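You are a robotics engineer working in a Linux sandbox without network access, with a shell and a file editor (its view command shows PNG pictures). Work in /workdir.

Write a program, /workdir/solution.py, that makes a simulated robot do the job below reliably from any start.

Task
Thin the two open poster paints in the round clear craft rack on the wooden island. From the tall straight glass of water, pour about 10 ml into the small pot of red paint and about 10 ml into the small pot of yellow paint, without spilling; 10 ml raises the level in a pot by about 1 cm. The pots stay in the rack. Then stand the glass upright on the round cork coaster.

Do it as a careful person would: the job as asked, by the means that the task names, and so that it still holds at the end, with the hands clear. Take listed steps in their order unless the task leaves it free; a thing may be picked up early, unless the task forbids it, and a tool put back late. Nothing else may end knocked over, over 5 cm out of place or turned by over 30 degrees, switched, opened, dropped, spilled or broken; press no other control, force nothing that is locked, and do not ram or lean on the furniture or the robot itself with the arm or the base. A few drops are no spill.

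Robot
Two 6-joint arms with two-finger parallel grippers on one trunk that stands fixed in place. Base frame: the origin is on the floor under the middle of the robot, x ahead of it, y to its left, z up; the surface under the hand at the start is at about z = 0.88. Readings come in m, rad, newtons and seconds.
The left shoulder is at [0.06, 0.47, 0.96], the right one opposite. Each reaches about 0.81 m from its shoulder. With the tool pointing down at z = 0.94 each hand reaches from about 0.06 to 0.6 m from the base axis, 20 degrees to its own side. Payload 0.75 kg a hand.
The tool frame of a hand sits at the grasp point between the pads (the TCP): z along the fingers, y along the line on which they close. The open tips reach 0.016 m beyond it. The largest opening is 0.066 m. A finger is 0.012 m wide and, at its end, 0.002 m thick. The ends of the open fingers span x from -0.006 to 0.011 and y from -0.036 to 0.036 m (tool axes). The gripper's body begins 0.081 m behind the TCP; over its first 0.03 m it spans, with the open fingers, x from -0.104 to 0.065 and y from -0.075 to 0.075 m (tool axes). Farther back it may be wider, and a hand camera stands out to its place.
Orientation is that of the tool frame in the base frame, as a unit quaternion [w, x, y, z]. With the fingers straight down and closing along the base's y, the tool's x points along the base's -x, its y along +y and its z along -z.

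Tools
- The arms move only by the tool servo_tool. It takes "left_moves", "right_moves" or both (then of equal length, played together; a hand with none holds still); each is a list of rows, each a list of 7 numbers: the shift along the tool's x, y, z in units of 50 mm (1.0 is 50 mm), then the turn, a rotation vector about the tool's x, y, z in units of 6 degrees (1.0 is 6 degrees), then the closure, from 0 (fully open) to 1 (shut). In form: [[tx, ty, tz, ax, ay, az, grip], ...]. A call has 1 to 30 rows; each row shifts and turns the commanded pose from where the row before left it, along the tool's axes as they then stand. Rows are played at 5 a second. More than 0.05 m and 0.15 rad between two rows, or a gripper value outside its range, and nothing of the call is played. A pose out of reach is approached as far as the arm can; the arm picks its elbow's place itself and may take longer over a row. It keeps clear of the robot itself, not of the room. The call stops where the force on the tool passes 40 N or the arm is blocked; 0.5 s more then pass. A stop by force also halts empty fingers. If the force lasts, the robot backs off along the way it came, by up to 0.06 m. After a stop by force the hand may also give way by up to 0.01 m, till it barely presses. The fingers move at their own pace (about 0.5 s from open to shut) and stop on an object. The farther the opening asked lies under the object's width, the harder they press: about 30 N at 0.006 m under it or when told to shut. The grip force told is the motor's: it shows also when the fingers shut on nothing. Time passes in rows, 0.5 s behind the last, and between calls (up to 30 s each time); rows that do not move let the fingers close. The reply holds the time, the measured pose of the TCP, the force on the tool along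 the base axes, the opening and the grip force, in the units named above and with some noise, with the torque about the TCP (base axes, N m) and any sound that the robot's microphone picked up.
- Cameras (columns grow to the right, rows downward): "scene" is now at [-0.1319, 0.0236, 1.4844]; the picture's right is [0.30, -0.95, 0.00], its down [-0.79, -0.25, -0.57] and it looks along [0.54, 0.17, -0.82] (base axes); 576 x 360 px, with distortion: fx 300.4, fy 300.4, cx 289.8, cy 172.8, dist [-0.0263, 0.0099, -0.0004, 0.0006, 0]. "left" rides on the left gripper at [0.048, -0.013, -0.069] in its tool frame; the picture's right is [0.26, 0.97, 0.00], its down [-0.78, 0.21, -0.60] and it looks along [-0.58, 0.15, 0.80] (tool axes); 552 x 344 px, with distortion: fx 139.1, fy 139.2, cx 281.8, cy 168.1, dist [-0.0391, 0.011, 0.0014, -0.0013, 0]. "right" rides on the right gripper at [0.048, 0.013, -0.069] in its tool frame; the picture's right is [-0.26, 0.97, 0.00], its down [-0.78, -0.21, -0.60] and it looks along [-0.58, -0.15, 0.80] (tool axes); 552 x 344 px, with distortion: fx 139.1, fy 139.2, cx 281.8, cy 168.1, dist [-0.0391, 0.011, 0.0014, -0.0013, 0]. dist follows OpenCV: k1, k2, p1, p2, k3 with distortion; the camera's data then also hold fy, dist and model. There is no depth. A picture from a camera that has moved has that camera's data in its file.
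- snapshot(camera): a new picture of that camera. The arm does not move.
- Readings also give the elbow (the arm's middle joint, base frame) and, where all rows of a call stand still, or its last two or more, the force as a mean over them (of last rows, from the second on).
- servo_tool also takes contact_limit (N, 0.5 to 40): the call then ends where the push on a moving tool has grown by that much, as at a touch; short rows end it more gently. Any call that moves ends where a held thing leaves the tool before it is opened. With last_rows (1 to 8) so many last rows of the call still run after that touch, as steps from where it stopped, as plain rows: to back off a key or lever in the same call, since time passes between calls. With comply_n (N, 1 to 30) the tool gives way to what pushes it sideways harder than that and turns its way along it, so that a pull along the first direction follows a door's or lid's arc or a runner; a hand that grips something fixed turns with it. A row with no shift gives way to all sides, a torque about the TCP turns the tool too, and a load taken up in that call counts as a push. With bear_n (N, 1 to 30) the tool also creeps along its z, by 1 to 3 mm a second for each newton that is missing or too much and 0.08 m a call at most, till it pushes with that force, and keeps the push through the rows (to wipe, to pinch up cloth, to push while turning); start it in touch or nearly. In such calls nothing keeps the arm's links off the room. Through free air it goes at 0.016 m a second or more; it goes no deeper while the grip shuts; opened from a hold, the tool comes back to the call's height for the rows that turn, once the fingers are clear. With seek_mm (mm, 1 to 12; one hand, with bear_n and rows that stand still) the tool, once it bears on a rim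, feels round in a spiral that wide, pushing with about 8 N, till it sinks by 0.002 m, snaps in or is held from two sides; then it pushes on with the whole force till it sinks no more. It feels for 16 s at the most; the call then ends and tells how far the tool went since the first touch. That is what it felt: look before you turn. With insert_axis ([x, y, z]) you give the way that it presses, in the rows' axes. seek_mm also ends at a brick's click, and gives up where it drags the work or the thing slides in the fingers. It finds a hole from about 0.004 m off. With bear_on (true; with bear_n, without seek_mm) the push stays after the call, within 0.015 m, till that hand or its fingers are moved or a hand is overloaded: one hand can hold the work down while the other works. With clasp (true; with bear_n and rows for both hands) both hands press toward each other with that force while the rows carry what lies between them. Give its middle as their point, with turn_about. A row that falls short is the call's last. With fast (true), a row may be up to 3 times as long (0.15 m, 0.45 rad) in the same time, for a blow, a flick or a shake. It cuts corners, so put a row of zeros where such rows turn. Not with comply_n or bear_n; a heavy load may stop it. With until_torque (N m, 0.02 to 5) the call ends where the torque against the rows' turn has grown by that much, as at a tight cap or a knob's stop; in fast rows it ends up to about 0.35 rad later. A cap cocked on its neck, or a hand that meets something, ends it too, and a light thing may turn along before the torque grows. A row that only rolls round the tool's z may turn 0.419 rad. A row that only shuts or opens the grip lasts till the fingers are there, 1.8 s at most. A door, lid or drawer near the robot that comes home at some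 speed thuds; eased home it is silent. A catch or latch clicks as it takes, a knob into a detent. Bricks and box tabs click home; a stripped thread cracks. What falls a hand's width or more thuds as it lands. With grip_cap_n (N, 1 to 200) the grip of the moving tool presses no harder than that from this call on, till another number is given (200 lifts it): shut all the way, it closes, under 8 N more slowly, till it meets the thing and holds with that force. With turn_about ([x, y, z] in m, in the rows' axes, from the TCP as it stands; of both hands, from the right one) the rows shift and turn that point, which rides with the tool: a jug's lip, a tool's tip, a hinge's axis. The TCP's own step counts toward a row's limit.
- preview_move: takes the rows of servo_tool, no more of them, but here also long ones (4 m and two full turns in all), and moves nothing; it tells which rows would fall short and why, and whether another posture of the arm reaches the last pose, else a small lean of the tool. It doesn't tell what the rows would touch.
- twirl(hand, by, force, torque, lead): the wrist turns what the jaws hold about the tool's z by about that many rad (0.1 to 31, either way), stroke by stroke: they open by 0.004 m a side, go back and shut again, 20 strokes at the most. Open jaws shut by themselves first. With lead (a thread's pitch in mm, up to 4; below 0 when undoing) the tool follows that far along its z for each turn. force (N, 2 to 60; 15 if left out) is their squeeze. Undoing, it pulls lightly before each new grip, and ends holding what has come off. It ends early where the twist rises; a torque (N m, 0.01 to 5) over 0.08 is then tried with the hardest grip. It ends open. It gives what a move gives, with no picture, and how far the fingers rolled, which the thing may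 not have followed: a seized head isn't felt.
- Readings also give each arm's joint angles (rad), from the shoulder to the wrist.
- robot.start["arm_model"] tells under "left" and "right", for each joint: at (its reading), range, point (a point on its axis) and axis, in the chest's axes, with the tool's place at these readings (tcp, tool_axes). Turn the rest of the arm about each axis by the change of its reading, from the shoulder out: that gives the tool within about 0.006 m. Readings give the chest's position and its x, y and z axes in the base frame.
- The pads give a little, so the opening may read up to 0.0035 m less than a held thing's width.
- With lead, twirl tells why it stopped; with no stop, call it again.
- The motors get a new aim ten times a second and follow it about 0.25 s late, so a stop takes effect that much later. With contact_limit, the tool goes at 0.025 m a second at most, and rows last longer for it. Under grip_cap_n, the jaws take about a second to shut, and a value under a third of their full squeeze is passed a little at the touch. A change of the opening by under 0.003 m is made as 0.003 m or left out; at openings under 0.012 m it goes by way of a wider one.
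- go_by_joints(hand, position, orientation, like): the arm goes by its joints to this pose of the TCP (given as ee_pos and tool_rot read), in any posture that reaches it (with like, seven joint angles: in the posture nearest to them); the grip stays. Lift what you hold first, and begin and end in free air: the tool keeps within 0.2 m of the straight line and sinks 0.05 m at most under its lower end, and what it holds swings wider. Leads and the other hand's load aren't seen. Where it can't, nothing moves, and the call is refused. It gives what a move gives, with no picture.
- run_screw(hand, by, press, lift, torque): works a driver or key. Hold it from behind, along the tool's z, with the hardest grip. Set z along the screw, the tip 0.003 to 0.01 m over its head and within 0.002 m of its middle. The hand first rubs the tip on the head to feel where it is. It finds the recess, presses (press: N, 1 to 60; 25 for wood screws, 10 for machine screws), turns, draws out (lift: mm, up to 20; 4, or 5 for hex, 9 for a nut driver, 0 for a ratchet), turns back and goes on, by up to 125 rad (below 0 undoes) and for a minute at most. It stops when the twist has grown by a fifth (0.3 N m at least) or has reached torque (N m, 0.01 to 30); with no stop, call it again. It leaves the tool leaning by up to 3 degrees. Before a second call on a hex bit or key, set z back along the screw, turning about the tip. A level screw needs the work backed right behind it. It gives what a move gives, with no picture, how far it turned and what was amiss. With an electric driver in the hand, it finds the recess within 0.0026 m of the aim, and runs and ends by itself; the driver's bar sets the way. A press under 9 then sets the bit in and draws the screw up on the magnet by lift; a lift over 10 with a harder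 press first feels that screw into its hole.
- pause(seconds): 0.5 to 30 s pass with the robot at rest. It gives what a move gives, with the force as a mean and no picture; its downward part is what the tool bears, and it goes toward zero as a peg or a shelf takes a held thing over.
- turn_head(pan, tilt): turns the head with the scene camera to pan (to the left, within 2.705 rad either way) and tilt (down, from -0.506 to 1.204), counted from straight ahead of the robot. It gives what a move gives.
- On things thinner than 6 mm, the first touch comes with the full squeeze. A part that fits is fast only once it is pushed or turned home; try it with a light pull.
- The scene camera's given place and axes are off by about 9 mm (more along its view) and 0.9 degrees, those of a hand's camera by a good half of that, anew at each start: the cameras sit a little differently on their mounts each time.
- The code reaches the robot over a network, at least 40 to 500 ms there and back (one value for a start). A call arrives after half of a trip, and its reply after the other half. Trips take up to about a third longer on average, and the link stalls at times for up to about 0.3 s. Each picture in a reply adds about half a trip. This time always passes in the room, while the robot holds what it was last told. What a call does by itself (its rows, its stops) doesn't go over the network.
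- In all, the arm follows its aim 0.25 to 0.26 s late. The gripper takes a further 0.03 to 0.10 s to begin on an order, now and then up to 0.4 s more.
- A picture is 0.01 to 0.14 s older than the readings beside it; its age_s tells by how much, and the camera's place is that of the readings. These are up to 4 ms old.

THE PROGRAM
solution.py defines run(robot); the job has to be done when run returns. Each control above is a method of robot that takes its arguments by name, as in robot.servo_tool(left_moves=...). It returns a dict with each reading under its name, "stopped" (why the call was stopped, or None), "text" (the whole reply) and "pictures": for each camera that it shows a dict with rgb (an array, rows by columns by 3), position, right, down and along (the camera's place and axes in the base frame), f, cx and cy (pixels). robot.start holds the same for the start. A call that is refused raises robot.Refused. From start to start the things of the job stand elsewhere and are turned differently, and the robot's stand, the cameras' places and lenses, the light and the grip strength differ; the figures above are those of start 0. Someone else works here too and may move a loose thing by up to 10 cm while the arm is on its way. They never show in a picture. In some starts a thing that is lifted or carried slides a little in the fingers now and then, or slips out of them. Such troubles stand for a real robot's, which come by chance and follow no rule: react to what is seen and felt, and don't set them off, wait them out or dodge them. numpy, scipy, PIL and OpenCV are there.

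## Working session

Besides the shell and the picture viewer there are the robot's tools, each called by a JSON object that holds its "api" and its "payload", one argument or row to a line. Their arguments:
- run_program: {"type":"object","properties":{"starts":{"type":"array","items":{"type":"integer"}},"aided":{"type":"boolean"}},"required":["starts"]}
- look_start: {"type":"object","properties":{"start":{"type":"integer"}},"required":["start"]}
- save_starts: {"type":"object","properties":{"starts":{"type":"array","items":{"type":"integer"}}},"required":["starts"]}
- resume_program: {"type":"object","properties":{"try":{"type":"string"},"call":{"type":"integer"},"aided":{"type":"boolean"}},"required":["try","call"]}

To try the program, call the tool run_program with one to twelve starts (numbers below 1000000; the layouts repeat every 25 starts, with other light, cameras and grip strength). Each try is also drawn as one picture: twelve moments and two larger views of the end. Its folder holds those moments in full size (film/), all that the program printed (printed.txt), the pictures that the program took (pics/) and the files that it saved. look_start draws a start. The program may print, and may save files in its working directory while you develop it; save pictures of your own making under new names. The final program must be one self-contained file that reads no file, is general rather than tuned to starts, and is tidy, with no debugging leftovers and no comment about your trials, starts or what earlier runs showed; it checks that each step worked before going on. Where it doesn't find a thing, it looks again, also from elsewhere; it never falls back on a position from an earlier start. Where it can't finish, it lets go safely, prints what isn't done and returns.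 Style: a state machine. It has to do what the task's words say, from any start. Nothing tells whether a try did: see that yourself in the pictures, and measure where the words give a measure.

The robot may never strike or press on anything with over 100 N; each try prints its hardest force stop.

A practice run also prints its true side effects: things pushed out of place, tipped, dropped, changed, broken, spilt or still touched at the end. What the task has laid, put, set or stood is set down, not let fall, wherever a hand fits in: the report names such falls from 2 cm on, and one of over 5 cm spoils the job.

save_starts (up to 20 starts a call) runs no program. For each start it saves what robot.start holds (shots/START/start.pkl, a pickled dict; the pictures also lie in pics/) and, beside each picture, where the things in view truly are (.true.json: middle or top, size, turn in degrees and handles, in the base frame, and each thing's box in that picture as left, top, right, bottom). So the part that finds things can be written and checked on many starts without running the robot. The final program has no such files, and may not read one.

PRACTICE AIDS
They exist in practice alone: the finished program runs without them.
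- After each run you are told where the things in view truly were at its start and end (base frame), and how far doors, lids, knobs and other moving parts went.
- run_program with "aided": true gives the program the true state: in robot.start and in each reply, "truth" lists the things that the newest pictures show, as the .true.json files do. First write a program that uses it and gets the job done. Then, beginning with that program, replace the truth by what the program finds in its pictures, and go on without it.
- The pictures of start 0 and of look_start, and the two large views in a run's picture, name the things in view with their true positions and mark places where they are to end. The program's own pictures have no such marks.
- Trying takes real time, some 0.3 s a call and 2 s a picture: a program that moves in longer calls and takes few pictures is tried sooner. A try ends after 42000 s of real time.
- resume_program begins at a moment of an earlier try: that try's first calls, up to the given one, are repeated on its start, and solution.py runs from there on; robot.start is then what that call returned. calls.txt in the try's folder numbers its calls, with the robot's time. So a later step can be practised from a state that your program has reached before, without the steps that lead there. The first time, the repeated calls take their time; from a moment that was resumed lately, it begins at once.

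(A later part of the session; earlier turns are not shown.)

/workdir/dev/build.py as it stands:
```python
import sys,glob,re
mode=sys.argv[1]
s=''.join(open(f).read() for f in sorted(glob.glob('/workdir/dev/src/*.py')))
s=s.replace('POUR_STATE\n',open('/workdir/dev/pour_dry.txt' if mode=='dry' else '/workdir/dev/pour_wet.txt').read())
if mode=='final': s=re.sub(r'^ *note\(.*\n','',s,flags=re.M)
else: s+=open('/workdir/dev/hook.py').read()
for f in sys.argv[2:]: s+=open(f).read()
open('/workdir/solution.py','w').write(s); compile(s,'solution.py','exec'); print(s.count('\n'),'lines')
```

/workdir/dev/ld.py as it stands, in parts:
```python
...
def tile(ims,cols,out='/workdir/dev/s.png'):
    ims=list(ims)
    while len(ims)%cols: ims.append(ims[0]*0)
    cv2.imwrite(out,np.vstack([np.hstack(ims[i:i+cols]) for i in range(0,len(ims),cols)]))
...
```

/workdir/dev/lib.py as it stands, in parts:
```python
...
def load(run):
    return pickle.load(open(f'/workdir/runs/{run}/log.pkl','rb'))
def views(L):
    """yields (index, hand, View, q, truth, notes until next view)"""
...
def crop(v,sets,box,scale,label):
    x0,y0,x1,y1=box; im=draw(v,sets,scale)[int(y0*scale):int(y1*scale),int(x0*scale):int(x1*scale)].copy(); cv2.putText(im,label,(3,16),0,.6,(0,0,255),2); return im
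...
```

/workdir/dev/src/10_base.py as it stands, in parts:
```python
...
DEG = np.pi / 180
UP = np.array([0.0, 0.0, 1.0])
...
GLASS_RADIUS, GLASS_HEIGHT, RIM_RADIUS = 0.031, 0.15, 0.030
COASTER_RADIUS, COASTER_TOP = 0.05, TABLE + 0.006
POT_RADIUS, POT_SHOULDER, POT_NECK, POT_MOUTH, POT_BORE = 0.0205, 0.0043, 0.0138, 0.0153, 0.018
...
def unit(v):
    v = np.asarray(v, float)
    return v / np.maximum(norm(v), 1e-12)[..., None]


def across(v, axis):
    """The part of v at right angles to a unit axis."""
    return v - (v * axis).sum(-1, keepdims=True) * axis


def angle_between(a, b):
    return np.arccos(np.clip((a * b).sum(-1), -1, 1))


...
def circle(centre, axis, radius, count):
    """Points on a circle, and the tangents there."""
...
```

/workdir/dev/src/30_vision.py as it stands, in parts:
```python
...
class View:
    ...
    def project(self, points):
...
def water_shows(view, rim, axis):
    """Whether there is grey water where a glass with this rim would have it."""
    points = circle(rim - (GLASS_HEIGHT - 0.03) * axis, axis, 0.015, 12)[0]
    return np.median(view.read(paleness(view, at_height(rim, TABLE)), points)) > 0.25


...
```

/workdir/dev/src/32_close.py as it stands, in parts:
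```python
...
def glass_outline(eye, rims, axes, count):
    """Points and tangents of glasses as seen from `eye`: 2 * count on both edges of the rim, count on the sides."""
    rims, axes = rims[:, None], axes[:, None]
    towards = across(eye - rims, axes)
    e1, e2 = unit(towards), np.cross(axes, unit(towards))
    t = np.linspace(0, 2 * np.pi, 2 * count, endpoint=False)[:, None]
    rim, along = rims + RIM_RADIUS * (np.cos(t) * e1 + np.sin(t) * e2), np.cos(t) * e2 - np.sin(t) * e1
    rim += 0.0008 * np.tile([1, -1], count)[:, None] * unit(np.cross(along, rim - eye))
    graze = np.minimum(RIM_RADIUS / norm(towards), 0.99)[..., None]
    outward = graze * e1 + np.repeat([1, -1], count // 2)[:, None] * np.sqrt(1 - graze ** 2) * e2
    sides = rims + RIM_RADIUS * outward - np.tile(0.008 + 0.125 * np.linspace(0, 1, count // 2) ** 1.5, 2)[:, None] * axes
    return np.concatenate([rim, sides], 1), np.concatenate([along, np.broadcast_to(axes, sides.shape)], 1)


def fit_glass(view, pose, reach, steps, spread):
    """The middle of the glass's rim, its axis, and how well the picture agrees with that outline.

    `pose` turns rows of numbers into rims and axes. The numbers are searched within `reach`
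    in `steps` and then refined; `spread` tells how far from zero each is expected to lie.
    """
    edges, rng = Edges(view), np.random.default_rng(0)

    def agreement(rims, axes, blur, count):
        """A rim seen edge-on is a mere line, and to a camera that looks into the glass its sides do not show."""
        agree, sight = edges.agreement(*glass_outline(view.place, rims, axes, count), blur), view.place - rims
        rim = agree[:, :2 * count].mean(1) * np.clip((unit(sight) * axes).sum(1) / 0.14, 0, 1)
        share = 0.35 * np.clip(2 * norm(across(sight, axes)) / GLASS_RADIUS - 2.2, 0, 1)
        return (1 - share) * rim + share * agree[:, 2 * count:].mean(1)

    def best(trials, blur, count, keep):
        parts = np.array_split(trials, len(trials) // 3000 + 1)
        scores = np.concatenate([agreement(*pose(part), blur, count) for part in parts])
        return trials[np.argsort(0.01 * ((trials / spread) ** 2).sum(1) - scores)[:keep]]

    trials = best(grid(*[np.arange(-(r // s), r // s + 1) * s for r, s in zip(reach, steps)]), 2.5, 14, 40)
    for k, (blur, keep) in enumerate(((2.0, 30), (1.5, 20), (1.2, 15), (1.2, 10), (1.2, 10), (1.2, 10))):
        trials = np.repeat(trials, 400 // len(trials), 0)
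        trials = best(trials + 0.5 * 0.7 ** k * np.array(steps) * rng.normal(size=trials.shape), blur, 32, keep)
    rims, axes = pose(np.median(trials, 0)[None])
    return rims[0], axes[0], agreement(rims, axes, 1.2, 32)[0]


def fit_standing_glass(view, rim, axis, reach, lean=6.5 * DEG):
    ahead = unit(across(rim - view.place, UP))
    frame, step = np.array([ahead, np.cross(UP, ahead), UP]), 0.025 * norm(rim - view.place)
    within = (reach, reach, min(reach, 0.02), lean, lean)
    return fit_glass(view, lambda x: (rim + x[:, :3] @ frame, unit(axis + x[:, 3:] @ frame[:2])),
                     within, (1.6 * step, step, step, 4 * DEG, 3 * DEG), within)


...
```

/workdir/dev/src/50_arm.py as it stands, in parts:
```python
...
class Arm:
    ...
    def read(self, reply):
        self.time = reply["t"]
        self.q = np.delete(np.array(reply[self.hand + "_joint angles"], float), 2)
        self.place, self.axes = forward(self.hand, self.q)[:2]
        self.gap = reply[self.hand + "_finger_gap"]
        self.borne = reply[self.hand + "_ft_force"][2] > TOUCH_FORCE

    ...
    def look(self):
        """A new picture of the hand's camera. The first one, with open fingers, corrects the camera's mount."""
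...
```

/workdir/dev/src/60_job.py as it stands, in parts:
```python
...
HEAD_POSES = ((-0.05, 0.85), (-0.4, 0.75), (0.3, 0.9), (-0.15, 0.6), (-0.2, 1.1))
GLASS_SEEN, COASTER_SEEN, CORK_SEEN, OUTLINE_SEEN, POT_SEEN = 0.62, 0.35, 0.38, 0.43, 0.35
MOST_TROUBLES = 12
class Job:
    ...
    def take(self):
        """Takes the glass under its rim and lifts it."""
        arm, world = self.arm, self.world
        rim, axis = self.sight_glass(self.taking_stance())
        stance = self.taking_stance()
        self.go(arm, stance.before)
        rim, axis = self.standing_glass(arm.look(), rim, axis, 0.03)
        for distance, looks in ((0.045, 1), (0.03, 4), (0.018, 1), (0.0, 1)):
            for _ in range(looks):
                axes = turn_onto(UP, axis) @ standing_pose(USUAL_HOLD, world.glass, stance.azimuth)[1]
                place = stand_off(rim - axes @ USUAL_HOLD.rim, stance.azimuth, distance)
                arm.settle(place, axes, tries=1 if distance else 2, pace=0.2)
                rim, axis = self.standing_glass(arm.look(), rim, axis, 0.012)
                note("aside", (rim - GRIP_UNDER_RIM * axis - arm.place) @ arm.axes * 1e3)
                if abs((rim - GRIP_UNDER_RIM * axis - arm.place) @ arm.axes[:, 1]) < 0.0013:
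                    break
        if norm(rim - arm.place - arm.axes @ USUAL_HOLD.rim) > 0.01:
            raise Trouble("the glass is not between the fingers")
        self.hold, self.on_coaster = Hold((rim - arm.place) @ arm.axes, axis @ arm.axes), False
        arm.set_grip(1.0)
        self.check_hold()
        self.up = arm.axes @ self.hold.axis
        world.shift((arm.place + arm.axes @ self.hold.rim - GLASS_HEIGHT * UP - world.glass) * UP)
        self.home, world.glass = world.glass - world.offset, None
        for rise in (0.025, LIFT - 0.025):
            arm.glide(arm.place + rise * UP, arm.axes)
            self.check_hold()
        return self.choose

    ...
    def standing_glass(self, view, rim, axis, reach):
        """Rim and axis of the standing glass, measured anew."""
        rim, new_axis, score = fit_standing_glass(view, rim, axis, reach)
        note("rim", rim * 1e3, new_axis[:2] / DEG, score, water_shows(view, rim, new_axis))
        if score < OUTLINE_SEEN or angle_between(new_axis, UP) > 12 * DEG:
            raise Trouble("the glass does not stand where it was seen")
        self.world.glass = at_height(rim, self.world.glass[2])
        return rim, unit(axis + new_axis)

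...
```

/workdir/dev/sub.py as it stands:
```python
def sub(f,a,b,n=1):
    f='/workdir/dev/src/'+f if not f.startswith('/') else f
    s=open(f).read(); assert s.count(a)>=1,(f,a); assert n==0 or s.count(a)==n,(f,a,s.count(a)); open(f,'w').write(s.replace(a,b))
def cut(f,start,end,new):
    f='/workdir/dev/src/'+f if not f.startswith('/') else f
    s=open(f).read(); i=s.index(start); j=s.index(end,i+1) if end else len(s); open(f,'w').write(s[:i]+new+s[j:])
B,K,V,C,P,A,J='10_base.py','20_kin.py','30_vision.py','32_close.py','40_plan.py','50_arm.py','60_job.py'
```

```bash
cd /workdir; cat > /tmp/e.py <<'E'
exec(open('/workdir/dev/sub.py').read())
sub(J,"GLASS_SEEN, COASTER_SEEN, CORK_SEEN, OUTLINE_SEEN, POT_SEEN = 0.62, 0.35, 0.38, 0.43, 0.35","GLASS_SEEN, COASTER_SEEN, CORK_SEEN, OUTLINE_SEEN, OUTLINE_KEPT, POT_SEEN = 0.62, 0.35, 0.38, 0.41, 0.32, 0.35")
sub(J,"if score < OUTLINE_SEEN or angle_between(new_axis, UP) > 12 * DEG:","if score < OUTLINE_KEPT or angle_between(new_axis, UP) > 12 * DEG or not water_shows(view, rim, new_axis):")
sub(J,"self.standing_glass(arm.look(), rim, axis, 0.03)","self.standing_glass(arm.look(), rim, axis, 0.04)")
sub(J,"self.standing_glass(arm.look(), rim, axis, 0.012)","self.standing_glass(arm.look(), rim, axis, 0.018)")
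E
python /tmp/e.py; python dev/build.py dry; cat dev/ld.py; grep -n -E "#(30[0-9]|31[0-9]) " runs/017_start2/say.txt | cut -c1-170
cat > /tmp/t.py <<'E'
exec(open('/workdir/dev/lib.py').read())
L=load('017_start2'); V=views(L)
ims=[]
for k,(i,h,v,q,T,N) in enumerate(V):
    if 295<i<352:
        for n in N:
            if n[0]=='sight': print(i,n)
        R=[n for n in N if n[0]=='rim']
        if R:
            rim=np.array(R[0][1])*1e-3
            t=time.process_time(); a=fit_standing_glass(v,rim,UP,0.04); print(i,R[0],a[0]*1e3,a[1][:2]/DEG,a[2],time.process_time()-t)
            ims.append(crop(v,[glass_outline(v.place,a[0][None],a[1][None],32)[0][0]],(100,0,460,344),1.5,str(i)))
cv2.imwrite('/workdir/dev/s.png',np.hstack(ims[:3]))
E
python /tmp/t.py
```

```text
1434 lines
import sys,time,pickle,json,glob; sys.path.insert(0,'/workdir/dev')
for _f in sorted(glob.glob('/workdir/dev/src/[1-5]*.py')): exec(open(_f).read())
from layouts import layout
np.set_printoptions(precision=1,suppress=True,linewidth=200)
def loadpic(f):
    d=json.load(open(f.replace('.png','.json'))); d['rgb']=cv2.imread(f)[...,::-1].copy(); return d
def draw(view,sets,scale=2):
    im=cv2.resize(view.rgb[...,::-1],None,fx=scale,fy=scale,interpolation=cv2.INTER_CUBIC)
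    for X,c in sets:
        for u in view.project(np.atleast_2d(X)): cv2.circle(im,tuple(((u+0.5)*scale).astype(int)),1,c,-1)
    return im
def tile(ims,cols,out='/workdir/dev/s.png'):
    ims=list(ims)
    while len(ims)%cols: ims.append(ims[0]*0)
    cv2.imwrite(out,np.vstack([np.hstack(ims[i:i+cols]) for i in range(0,len(ims),cols)]))
def note(*a): pass
174: 175.3  651 #301 sight [-28.846  15.537  10.775] [ 0.242 -5.496] 0.511 True
175: 175.3  652 #302 stance Stance(azimuth=np.float64(0.6108652381980153), flip=np.float64(1.0), before=array([ 1.168,  0.313,  1.967, -2.208,  0.699, -0.673]), above=arr
176: 175.3  652 #303 route right [ 1.117 -0.017  1.618 -0.546  0.799 -2.409] [array([ 1.226,  0.114,  1.817, -1.672,  0.741, -1.255]), array([ 1.168,  0.313,  1.967, -2.2
177: 179.2  657 #305 play right 14 [ 1.23   0.115  1.812 -1.665  0.74  -1.25 ] [ -0.286 -16.029  -3.232  16.673  -2.77   -9.748] 0.066 None
178: 181.2  659 #307 play right 7 [ 1.168  0.311  1.97  -2.218  0.705 -0.663] [  7.095 -17.685  -0.194   6.824   3.62    0.747] 0.066 None
179: 181.2  660 #310 rim [ 458.198   17.058 1021.348] [ 1.285 -3.4  ] 0.314 True
180: 181.2  660 #311 TROUBLE the glass does not stand where it was seen
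181: 181.2  660 #312 STATE recover
182: 182.9  662 #314 play right 4 [ 1.168  0.311  1.972 -2.22   0.703 -0.661] [  7.095 -17.685   1.806   4.824   1.62    2.747] 0.066 None
183: 185.8  666 #316 play right 12 [ 1.283  0.148  2.18  -2.124  0.798 -0.691] [ 1.934 22.103 -3.621 -1.35   1.488  8.939] 0.066 None
184: 185.8  666 #317 STATE survey
185: 188.8  669 #319 play right 12 [ 1.283 -0.086  1.974 -1.649  0.651 -1.325] [  1.934  14.79   17.328 -13.82    3.807  16.213] 0.066 None
300 ['sight', array([-28.8,  15.5,  10.8]), array([ 0.2, -5.5]), 0.511, np.True_]
309 ['rim', array([ 458.2,   17.1, 1021.3]), array([ 1.3, -3.4]), 0.314, np.True_] [ 458.4   17.2 1021.3] [ 1.4 -3.2] 0.31397964194111017 0.560011345Traceback (most recent call last):
  File "/tmp/t.py", line 12, in <module>
    ims.append(crop(v,[glass_outline(v.place,a[0][None],a[1][None],32)[0][0]],(100,0,460,344),1.5,str(i)))
               ~~~~^^^^^^^^^^^^^^^^^^^^^^^^^^^^^^^^^^^^^^^^^^^^^^^^^^^^^^^^^^^^^^^^^^^^^^^^^^^^^^^^^^^^^^
  File "<string>", line 20, in crop
  File "<string>", line 9, in draw
ValueError: too many values to unpack (expected 2)
```

```bash
cd /workdir; cat > /tmp/t.py <<'E'
exec(open('/workdir/dev/lib.py').read())
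L=load('017_start2'); V=views(L)
ims=[]
for k,(i,h,v,q,T,N) in enumerate(V):
    if 295<i<352:
        R=[n for n in N if n[0]=='rim']
        tg=[t for t in T if 'glass' in t['name']]
        print(i,[ (t['name'],t.get('middle'),t.get('top')) for t in tg])
        if R:
            rim=np.array(R[0][1])*1e-3
            t=time.process_time(); a=fit_standing_glass(v,rim,UP,0.04); print(i,R[0],a[0]*1e3,a[1][:2]/DEG,a[2],time.process_time()-t)
            ims.append(crop(v,[(glass_outline(v.place,a[0][None],a[1][None],32)[0][0],(0,255,0))],(100,0,460,344),1.5,str(i)))
        else: ims.append(crop(v,[],(100,0,460,344),1.5,str(i)))
cv2.imwrite('/workdir/dev/s.png',np.hstack(ims[:3]))
E
python /tmp/t.py
```

```text
300 [('tall glass', None, None)]
309 [('tall glass', None, None)]
309 ['rim', array([ 458.2,   17.1, 1021.3]), array([ 1.3, -3.4]), 0.314, np.True_] [ 458.4   17.2 1021.3] [ 1.4 -3.2] 0.31397964194111017 0.567830449
339 [('tall glass', None, None)]
348 [('tall glass', None, None)]
348 ['rim', array([ 452.1,   10.5, 1023.4]), array([ 2.3, -3.5]), 0.328, np.True_] [ 452.6   10.8 1023.3] [ 2.3 -3.4] 0.3274420495541818 0.5742688499999999
```

View /workdir/dev/s.png

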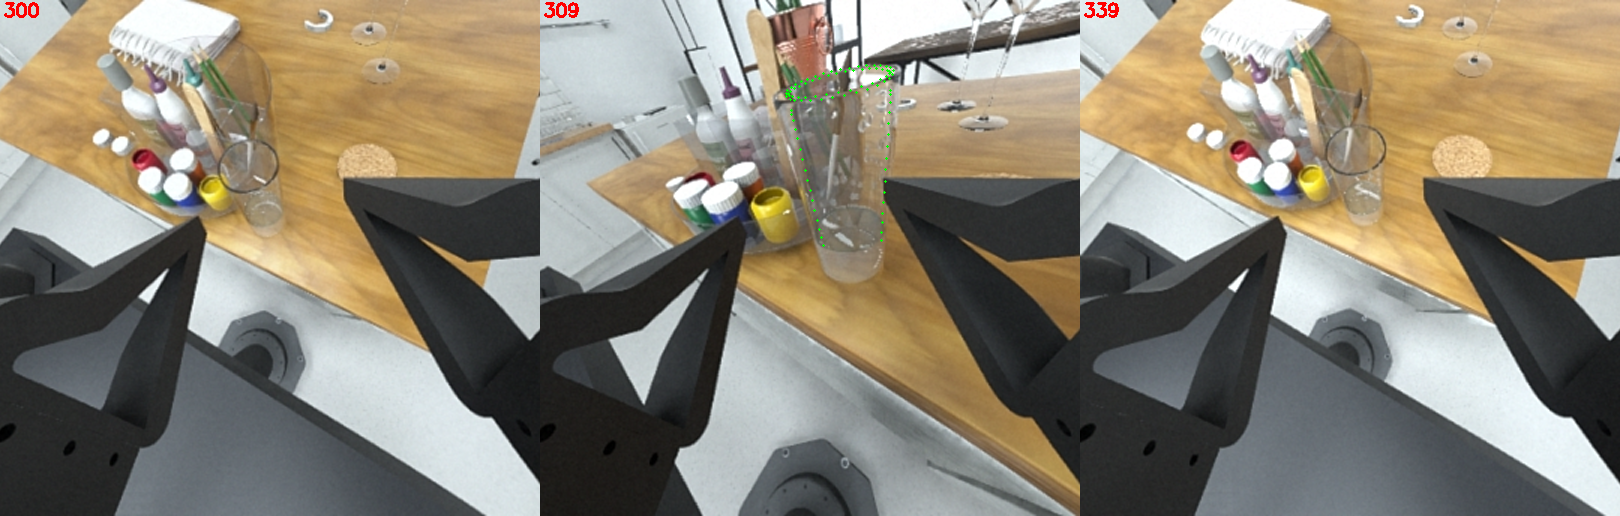

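```bash
cd /workdir; cat > /tmp/t.py <<'E'
exec(open('/workdir/dev/lib.py').read())
L=load('017_start2'); V=views(L)
ims=[]
for k,(i,h,v,q,T,N) in enumerate(V):
    if i in (309,):
        print([t for t in T if 'glass' in t['name']])
        R=[n for n in N if n[0]=='rim']
        rim=np.array(R[0][1])*1e-3
        print(v.place)
        ims.append(crop(v,[],(240,20,360,200),5,str(i)))
        ah=unit(across(rim-v.place,UP))
        for d in (-0.015,-0.03):
            a=fit_standing_glass(v,rim+d*ah,UP,0.012); print(a[0]*1e3,a[1][:2]/DEG,a[2])
            ims.append(crop(v,[(glass_outline(v.place,a[0][None],a[1][None],32)[0][0],(0,255,0))],(240,20,360,200),5,str(i)))
cv2.imwrite('/workdir/dev/s.png',np.hstack(ims[:3]))
E
python /tmp/t.py
```

```text
[{'name': 'tall glass', 'centre': [0.423, 0.029, 0.955], 'size': [0.064, 0.062, 0.15], 'yaw': -156.0, 'tilt': 0, 'foot_top_z': [0.88, 1.03]}]
[ 0.3 -0.1  1. ]
[ 440.4   12.6 1024.5] [ 2.1 -1.6] 0.3105908200419114
[ 440.1   12.4 1024.6] [ 2.2 -1.5] 0.3104591842644806
```

View /workdir/dev/s.png

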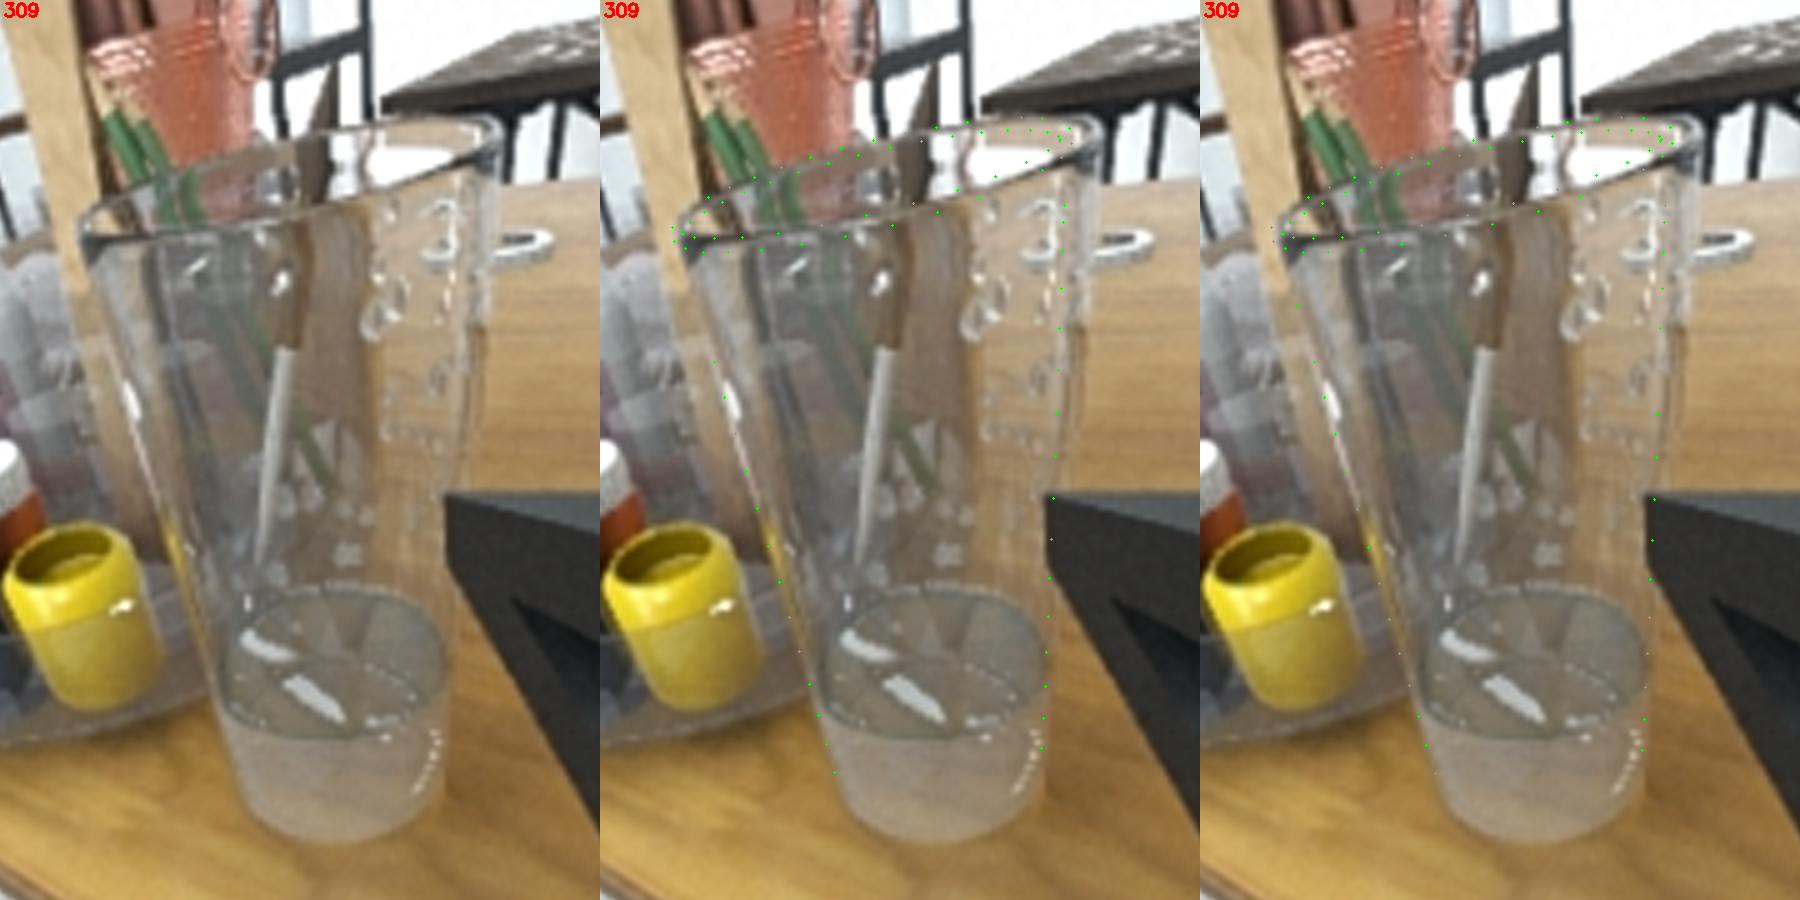

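```bash
cd /workdir; cat > /tmp/t.py <<'E'
exec(open('/workdir/dev/lib.py').read())
ims=[]
for r in ('017_start9','017_start22','017_start1','017_start0'):
  n=0
  for k,(i,h,v,q,T,N) in enumerate(views(load(r))):
        R=[n_ for n_ in N if n_[0]=='rim']
        if R and n<2:
            n+=1
            rim=np.array(R[0][1])*1e-3; ax=unit(np.r_[np.array(R[0][2])*DEG,1])
            a=fit_standing_glass(v,rim,UP,0.012); rim,ax=a[:2]
            foot=rim-0.15*ax; u=v.project(foot); x,y=u.astype(int)
            print(r,i,a[2],u)
            ims.append(crop(v,[(circle(foot,ax,0.029,30)[0],(0,255,0)),(glass_outline(v.place,a[0][None],a[1][None],32)[0][0],(255,0,0))],(x-35,y-50,x+35,y+25),6,str(i)))
tile(ims,4)
E
python /tmp/t.py
```

```text
017_start9 33 0.49987483591647364 [293.1 189.7]
017_start9 38 0.5432093952662733 [302.1 206.5]
017_start22 33 0.5120097268412607 [263.9 184.2]
017_start22 38 0.5393182077890264 [265. 203.]
017_start1 31 0.41684296181554925 [312.4 189.3]
017_start1 68 0.376166218942506 [313.6 187.3]
017_start0 31 0.5783910564872458 [265.  193.5]
017_start0 36 0.5566993844454986 [260.2 201.5]
```

View /workdir/dev/s.png

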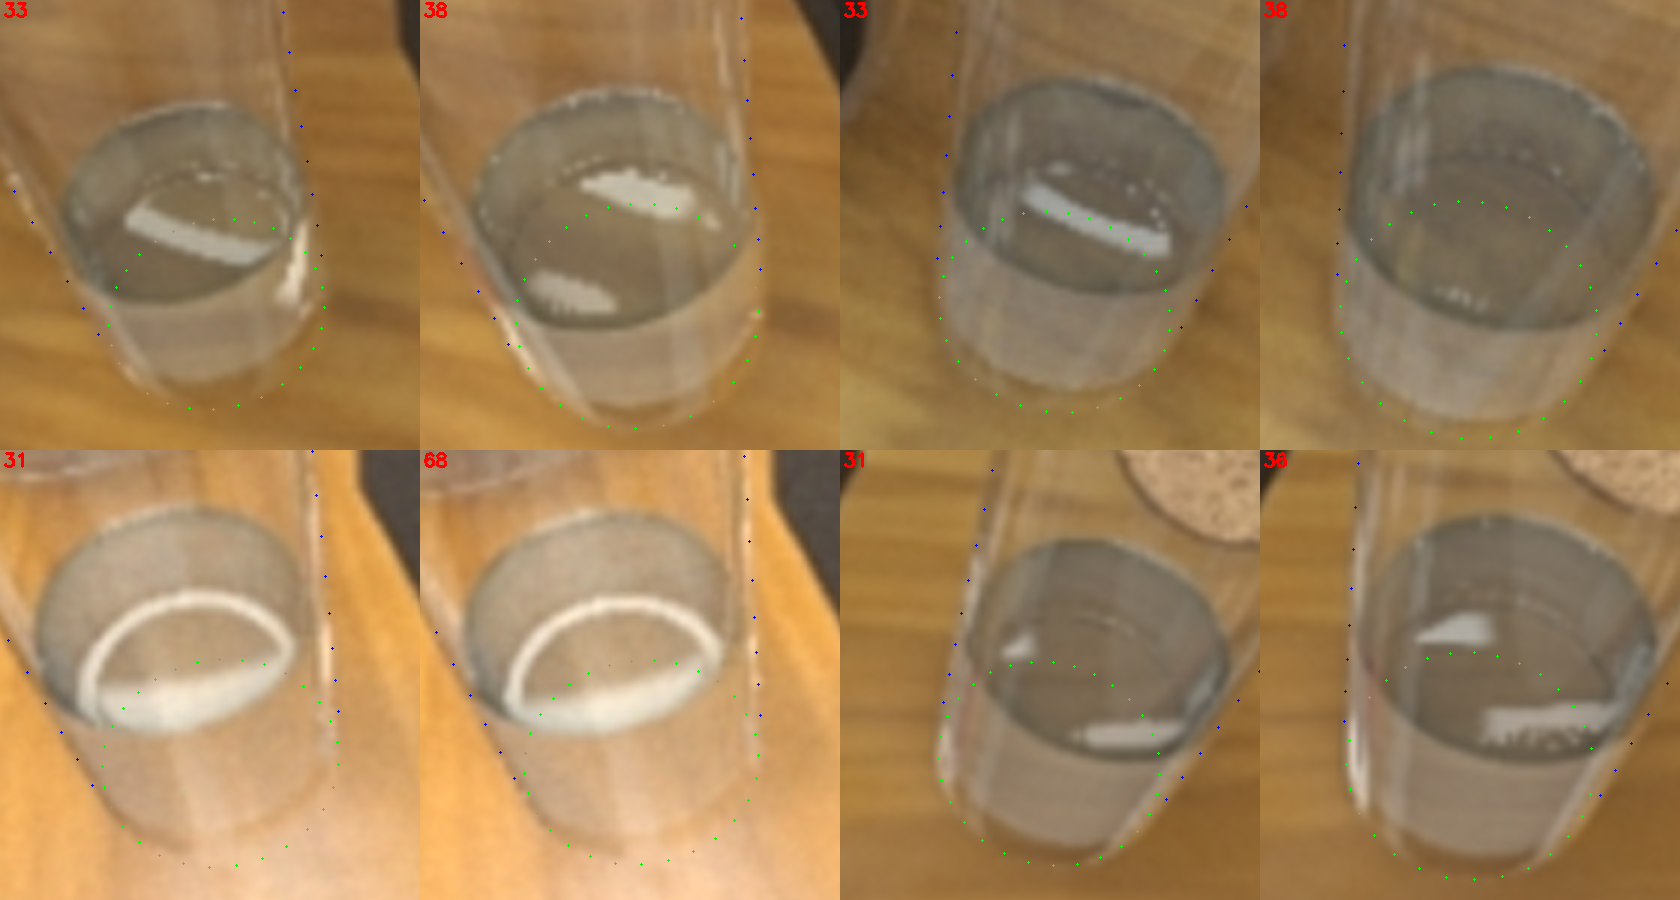

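```bash
cd /workdir; cat > /tmp/e.py <<'E'
exec(open('/workdir/dev/sub.py').read())
sub(C,'''    """Points and tangents of glasses as seen from `eye`: 2 * count on both edges of the rim, count on the sides."""''',
'''    """Points and tangents of glasses seen from `eye`: 2 * count on the rim, count on the sides, count on the water's foot."""''')
sub(C,'''    return np.concatenate([rim, sides], 1), np.concatenate([along, np.broadcast_to(axes, sides.shape)], 1)''',
'''    t = np.linspace(-1.3, 1.3, count)[:, None]
    foot = rims - WATER_FOOT * axes + WATER_RADIUS * (np.cos(t) * e1 + np.sin(t) * e2)
    return (np.concatenate([rim, sides, foot], 1),
            np.concatenate([along, np.broadcast_to(axes, sides.shape), np.cos(t) * e2 - np.sin(t) * e1], 1))''')
sub(C,"def fit_glass(view, pose, reach, steps, spread):","def fit_glass(view, pose, reach, steps, spread, foot_share=0.0):")
sub(C,'''        return (1 - share) * rim + share * agree[:, 2 * count:].mean(1)''',
'''        sides, foot = agree[:, 2 * count:3 * count].mean(1), agree[:, 3 * count:].mean(1)
        return (1 - foot_share) * ((1 - share) * rim + share * sides) + foot_share * foot''')
sub(C,"within, (1.6 * step, step, step, 4 * DEG, 3 * DEG), within)","within, (1.6 * step, step, step, 3 * DEG, 3 * DEG), within, FS)")
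sub(B,"COASTER_RADIUS, COASTER_TOP","WATER_RADIUS, WATER_FOOT = 0.027, 0.145\nFS = 0.25\nCOASTER_RADIUS, COASTER_TOP")
E
python /tmp/e.py
cat > /tmp/t.py <<'E'
exec(open('/workdir/dev/lib.py').read())
from multiprocessing import Pool
Jb=[]
for r in ('017_start9','017_start22','017_start1','017_start0','017_start2','017_start3'):
  n=0
  for k,(i,h,v,q,T,N) in enumerate(views(load(r))):
        R=[n_ for n_ in N if n_[0]=='rim']
        if R and (n<4 or r=='017_start2' and n<12) and not (r=='017_start1' and n>1):
            n+=1; Jb.append((r,i,v,np.array(R[0][1])*1e-3))
def f(j):
    global FS
    r,i,v,rim=j; s='%s %d'%(r[4:],i); side=unit(np.cross(UP,rim-v.place))
    for FS in (0,0.25):
        t=time.process_time(); a=fit_standing_glass(v,rim+[0.008,-0.006,0.005],UP,0.03); t=time.process_time()-t
        fa=max(fit_standing_glass(v,rim+k*side,UP,0.02)[2] for k in (-0.06,0.06))
        s+=' | %.2f f%.2f %s %s'%(a[2],fa,a[0]*1e3,a[1][:2]/DEG)
    return s+' %.1fs'%t
with Pool(2) as p: print('\n'.join(p.map(f,Jb)))
E
python /tmp/t.py
```

```text
start9 33 | 0.50 f0.28 [ 476.7 -154.7 1029.4] [-0.4 -0.2] | 0.51 f0.23 [ 478.1 -154.  1028.9] [-1.3 -0.1] 1.0s
start9 38 | 0.54 f0.31 [ 477.3 -154.6 1028.9] [-0.4 -0.4] | 0.53 f0.27 [ 477.5 -154.4 1028.8] [-0.8  0. ] 1.8s
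start9 44 | 0.54 f0.31 [ 477.8 -154.4 1029.1] [-0.3 -0.2] | 0.53 f0.28 [ 477.  -154.9 1029.3] [0.7 0. ] 2.0s
start9 50 | 0.57 f0.34 [ 479.2 -155.  1028.5] [-0.8 -0.7] | 0.56 f0.28 [ 477.7 -155.5 1028.8] [0.6 0.2] 3.5s
start22 33 | 0.51 f0.28 [ 315.1    8.9 1039.3] [-2.5 -0.1] | 0.52 f0.22 [ 315.4    9.  1039.3] [-2.7 -0.2] 1.2s
start22 38 | 0.54 f0.27 [ 314.7    7.7 1038.3] [-2.8  0.2] | 0.54 f0.24 [ 314.7    7.6 1038.3] [-2.5  0.1] 1.7s
start22 44 | 0.59 f0.24 [ 316.4    6.9 1037.9] [-3.6  0.1] | 0.55 f0.22 [ 314.5    6.9 1038.3] [-2.6  0. ] 2.5s
start22 50 | 0.63 f0.26 [ 315.1    6.5 1038.3] [-3.6  0.2] | 0.56 f0.25 [ 314.3    6.4 1038.5] [-2.7  0.1] 2.8s
start1 31 | 0.42 f0.27 [ 437.1  -91.5 1036.2] [-4.5 -1.3] | 0.38 f0.22 [ 437.2  -91.5 1036.2] [-4.5 -1.4] 1.9s
start1 68 | 0.38 f0.27 [ 438.1  -90.  1035.3] [-4.2 -1.3] | 0.34 f0.22 [ 438.1  -90.3 1035.5] [-3.8 -1. ] 1.5s
start0 31 | 0.58 f0.26 [ 376.5  -75.4 1029.9] [-2.1 -1.8] | 0.57 f0.23 [ 377.   -75.5 1029.6] [-2.4 -1.3] 1.1s
start0 36 | 0.56 f0.33 [ 376.4  -74.9 1030.2] [-2.2 -1.8] | 0.55 f0.26 [ 376.7  -75.  1030. ] [-2.7 -1.6] 1.5s
start0 42 | 0.60 f0.35 [ 377.5  -74.9 1029.3] [-2.5 -2.1] | 0.56 f0.27 [ 377.3  -74.9 1029.4] [-2.3 -2.1] 2.2s
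start0 48 | 0.65 f0.32 [ 377.7  -73.7 1029.4] [-2.  -1.6] | 0.61 f0.25 [ 377.3  -73.6 1029.7] [-1.6 -1.6] 3.5s
start2 31 | 0.46 f0.27 [ 380.5    7.4 1032.3] [-2.2  3.9] | 0.49 f0.26 [ 378.1    8.1 1032.9] [-1.2  4. ] 1.1s
start2 36 | 0.49 f0.29 [ 381.8    6.8 1029.9] [-1.   3.1] | 0.51 f0.28 [ 379.8    7.3 1030.6] [-0.2  3.1] 1.5s
start2 42 | 0.53 f0.29 [ 380.2    7.9 1031.5] [-1.9  3.3] | 0.47 f0.26 [ 378.5    9.  1031.8] [-0.8  3.7] 2.2s
start2 46 | 0.53 f0.28 [ 380.2    8.  1031.5] [-1.7  3.5] | 0.48 f0.26 [ 377.5    8.9 1032. ] [0.5 3.5] 2.2s
start2 50 | 0.53 f0.30 [ 380.     7.9 1031.4] [-1.8  3.4] | 0.48 f0.26 [ 376.9    8.9 1032.2] [0.4 3.6] 2.1s
start2 54 | 0.53 f0.31 [ 380.3    7.9 1031.4] [-2.   3.5] | 0.48 f0.25 [ 377.3    8.9 1032. ] [0.6 3.7] 2.2s
start2 60 | 0.54 f0.34 [ 382.8    9.3 1032.6] [-1.7  3.4] | 0.45 f0.26 [ 384.4    8.6 1032.5] [-4.2  3.3] 3.1s
start2 66 | 0.57 f0.31 [ 383.2   12.8 1032.2] [-2.5  4.4] | 0.52 f0.30 [ 383.2   12.6 1032.3] [-3.1  4. ] 6.2s
start2 251 | 0.48 f0.35 [ 409.5   15.4 1027.9] [1.4 2.5] | 0.53 f0.25 [ 412.1   14.  1027.4] [0.9 2.8] 0.6s
start2 309 | 0.31 f0.31 [ 458.2   17.2 1021.4] [ 1.5 -3.2] | 0.41 f0.26 [ 440.5   12.5 1024.5] [ 2.3 -1.5] 0.5s
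start2 348 | 0.33 f0.32 [ 452.9   10.7 1023.2] [ 2.6 -3.6] | 0.40 f0.24 [ 440.8   11.1 1024.8] [ 2.6 -2.1] 0.6s
start2 387 | 0.33 f0.33 [ 452.4    9.2 1023.3] [ 2.7 -4.5] | 0.40 f0.26 [ 441.    10.7 1025.1] [ 2.3 -2.1] 0.8s
start3 33 | 0.47 f0.25 [ 452.2 -272.3 1027.2] [2.6 1.8] | 0.48 f0.19 [ 452.8 -273.3 1026.9] [2.1 1.6] 0.7s
start3 38 | 0.44 f0.23 [ 453.4 -272.4 1026.7] [3.  1.4] | 0.47 f0.19 [ 453.8 -272.9 1026.4] [2.7 1.6] 1.1s
start3 44 | 0.49 f0.30 [ 453.7 -272.9 1027. ] [2.9 1.6] | 0.50 f0.24 [ 454.1 -273.5 1026.9] [2.9 1.8] 1.8s
start3 50 | 0.54 f0.35 [ 452.9 -273.1 1027.1] [2.5 1.4] | 0.53 f0.24 [ 452.7 -272.7 1027.3] [2.8 1.1] 2.2s
```

```bash
cd /workdir; cat > /tmp/e.py <<'E'
exec(open('/workdir/dev/sub.py').read())
sub(B,"FS = 0.25\n","")
sub(C,"within, FS)","within, foot_share=0.2)")
sub(J,"0.62, 0.35, 0.38, 0.41, 0.32, 0.35","0.62, 0.35, 0.38, 0.4, 0.3, 0.35")
E
python /tmp/e.py; python dev/build.py dry
```

```text
1439 lines
```

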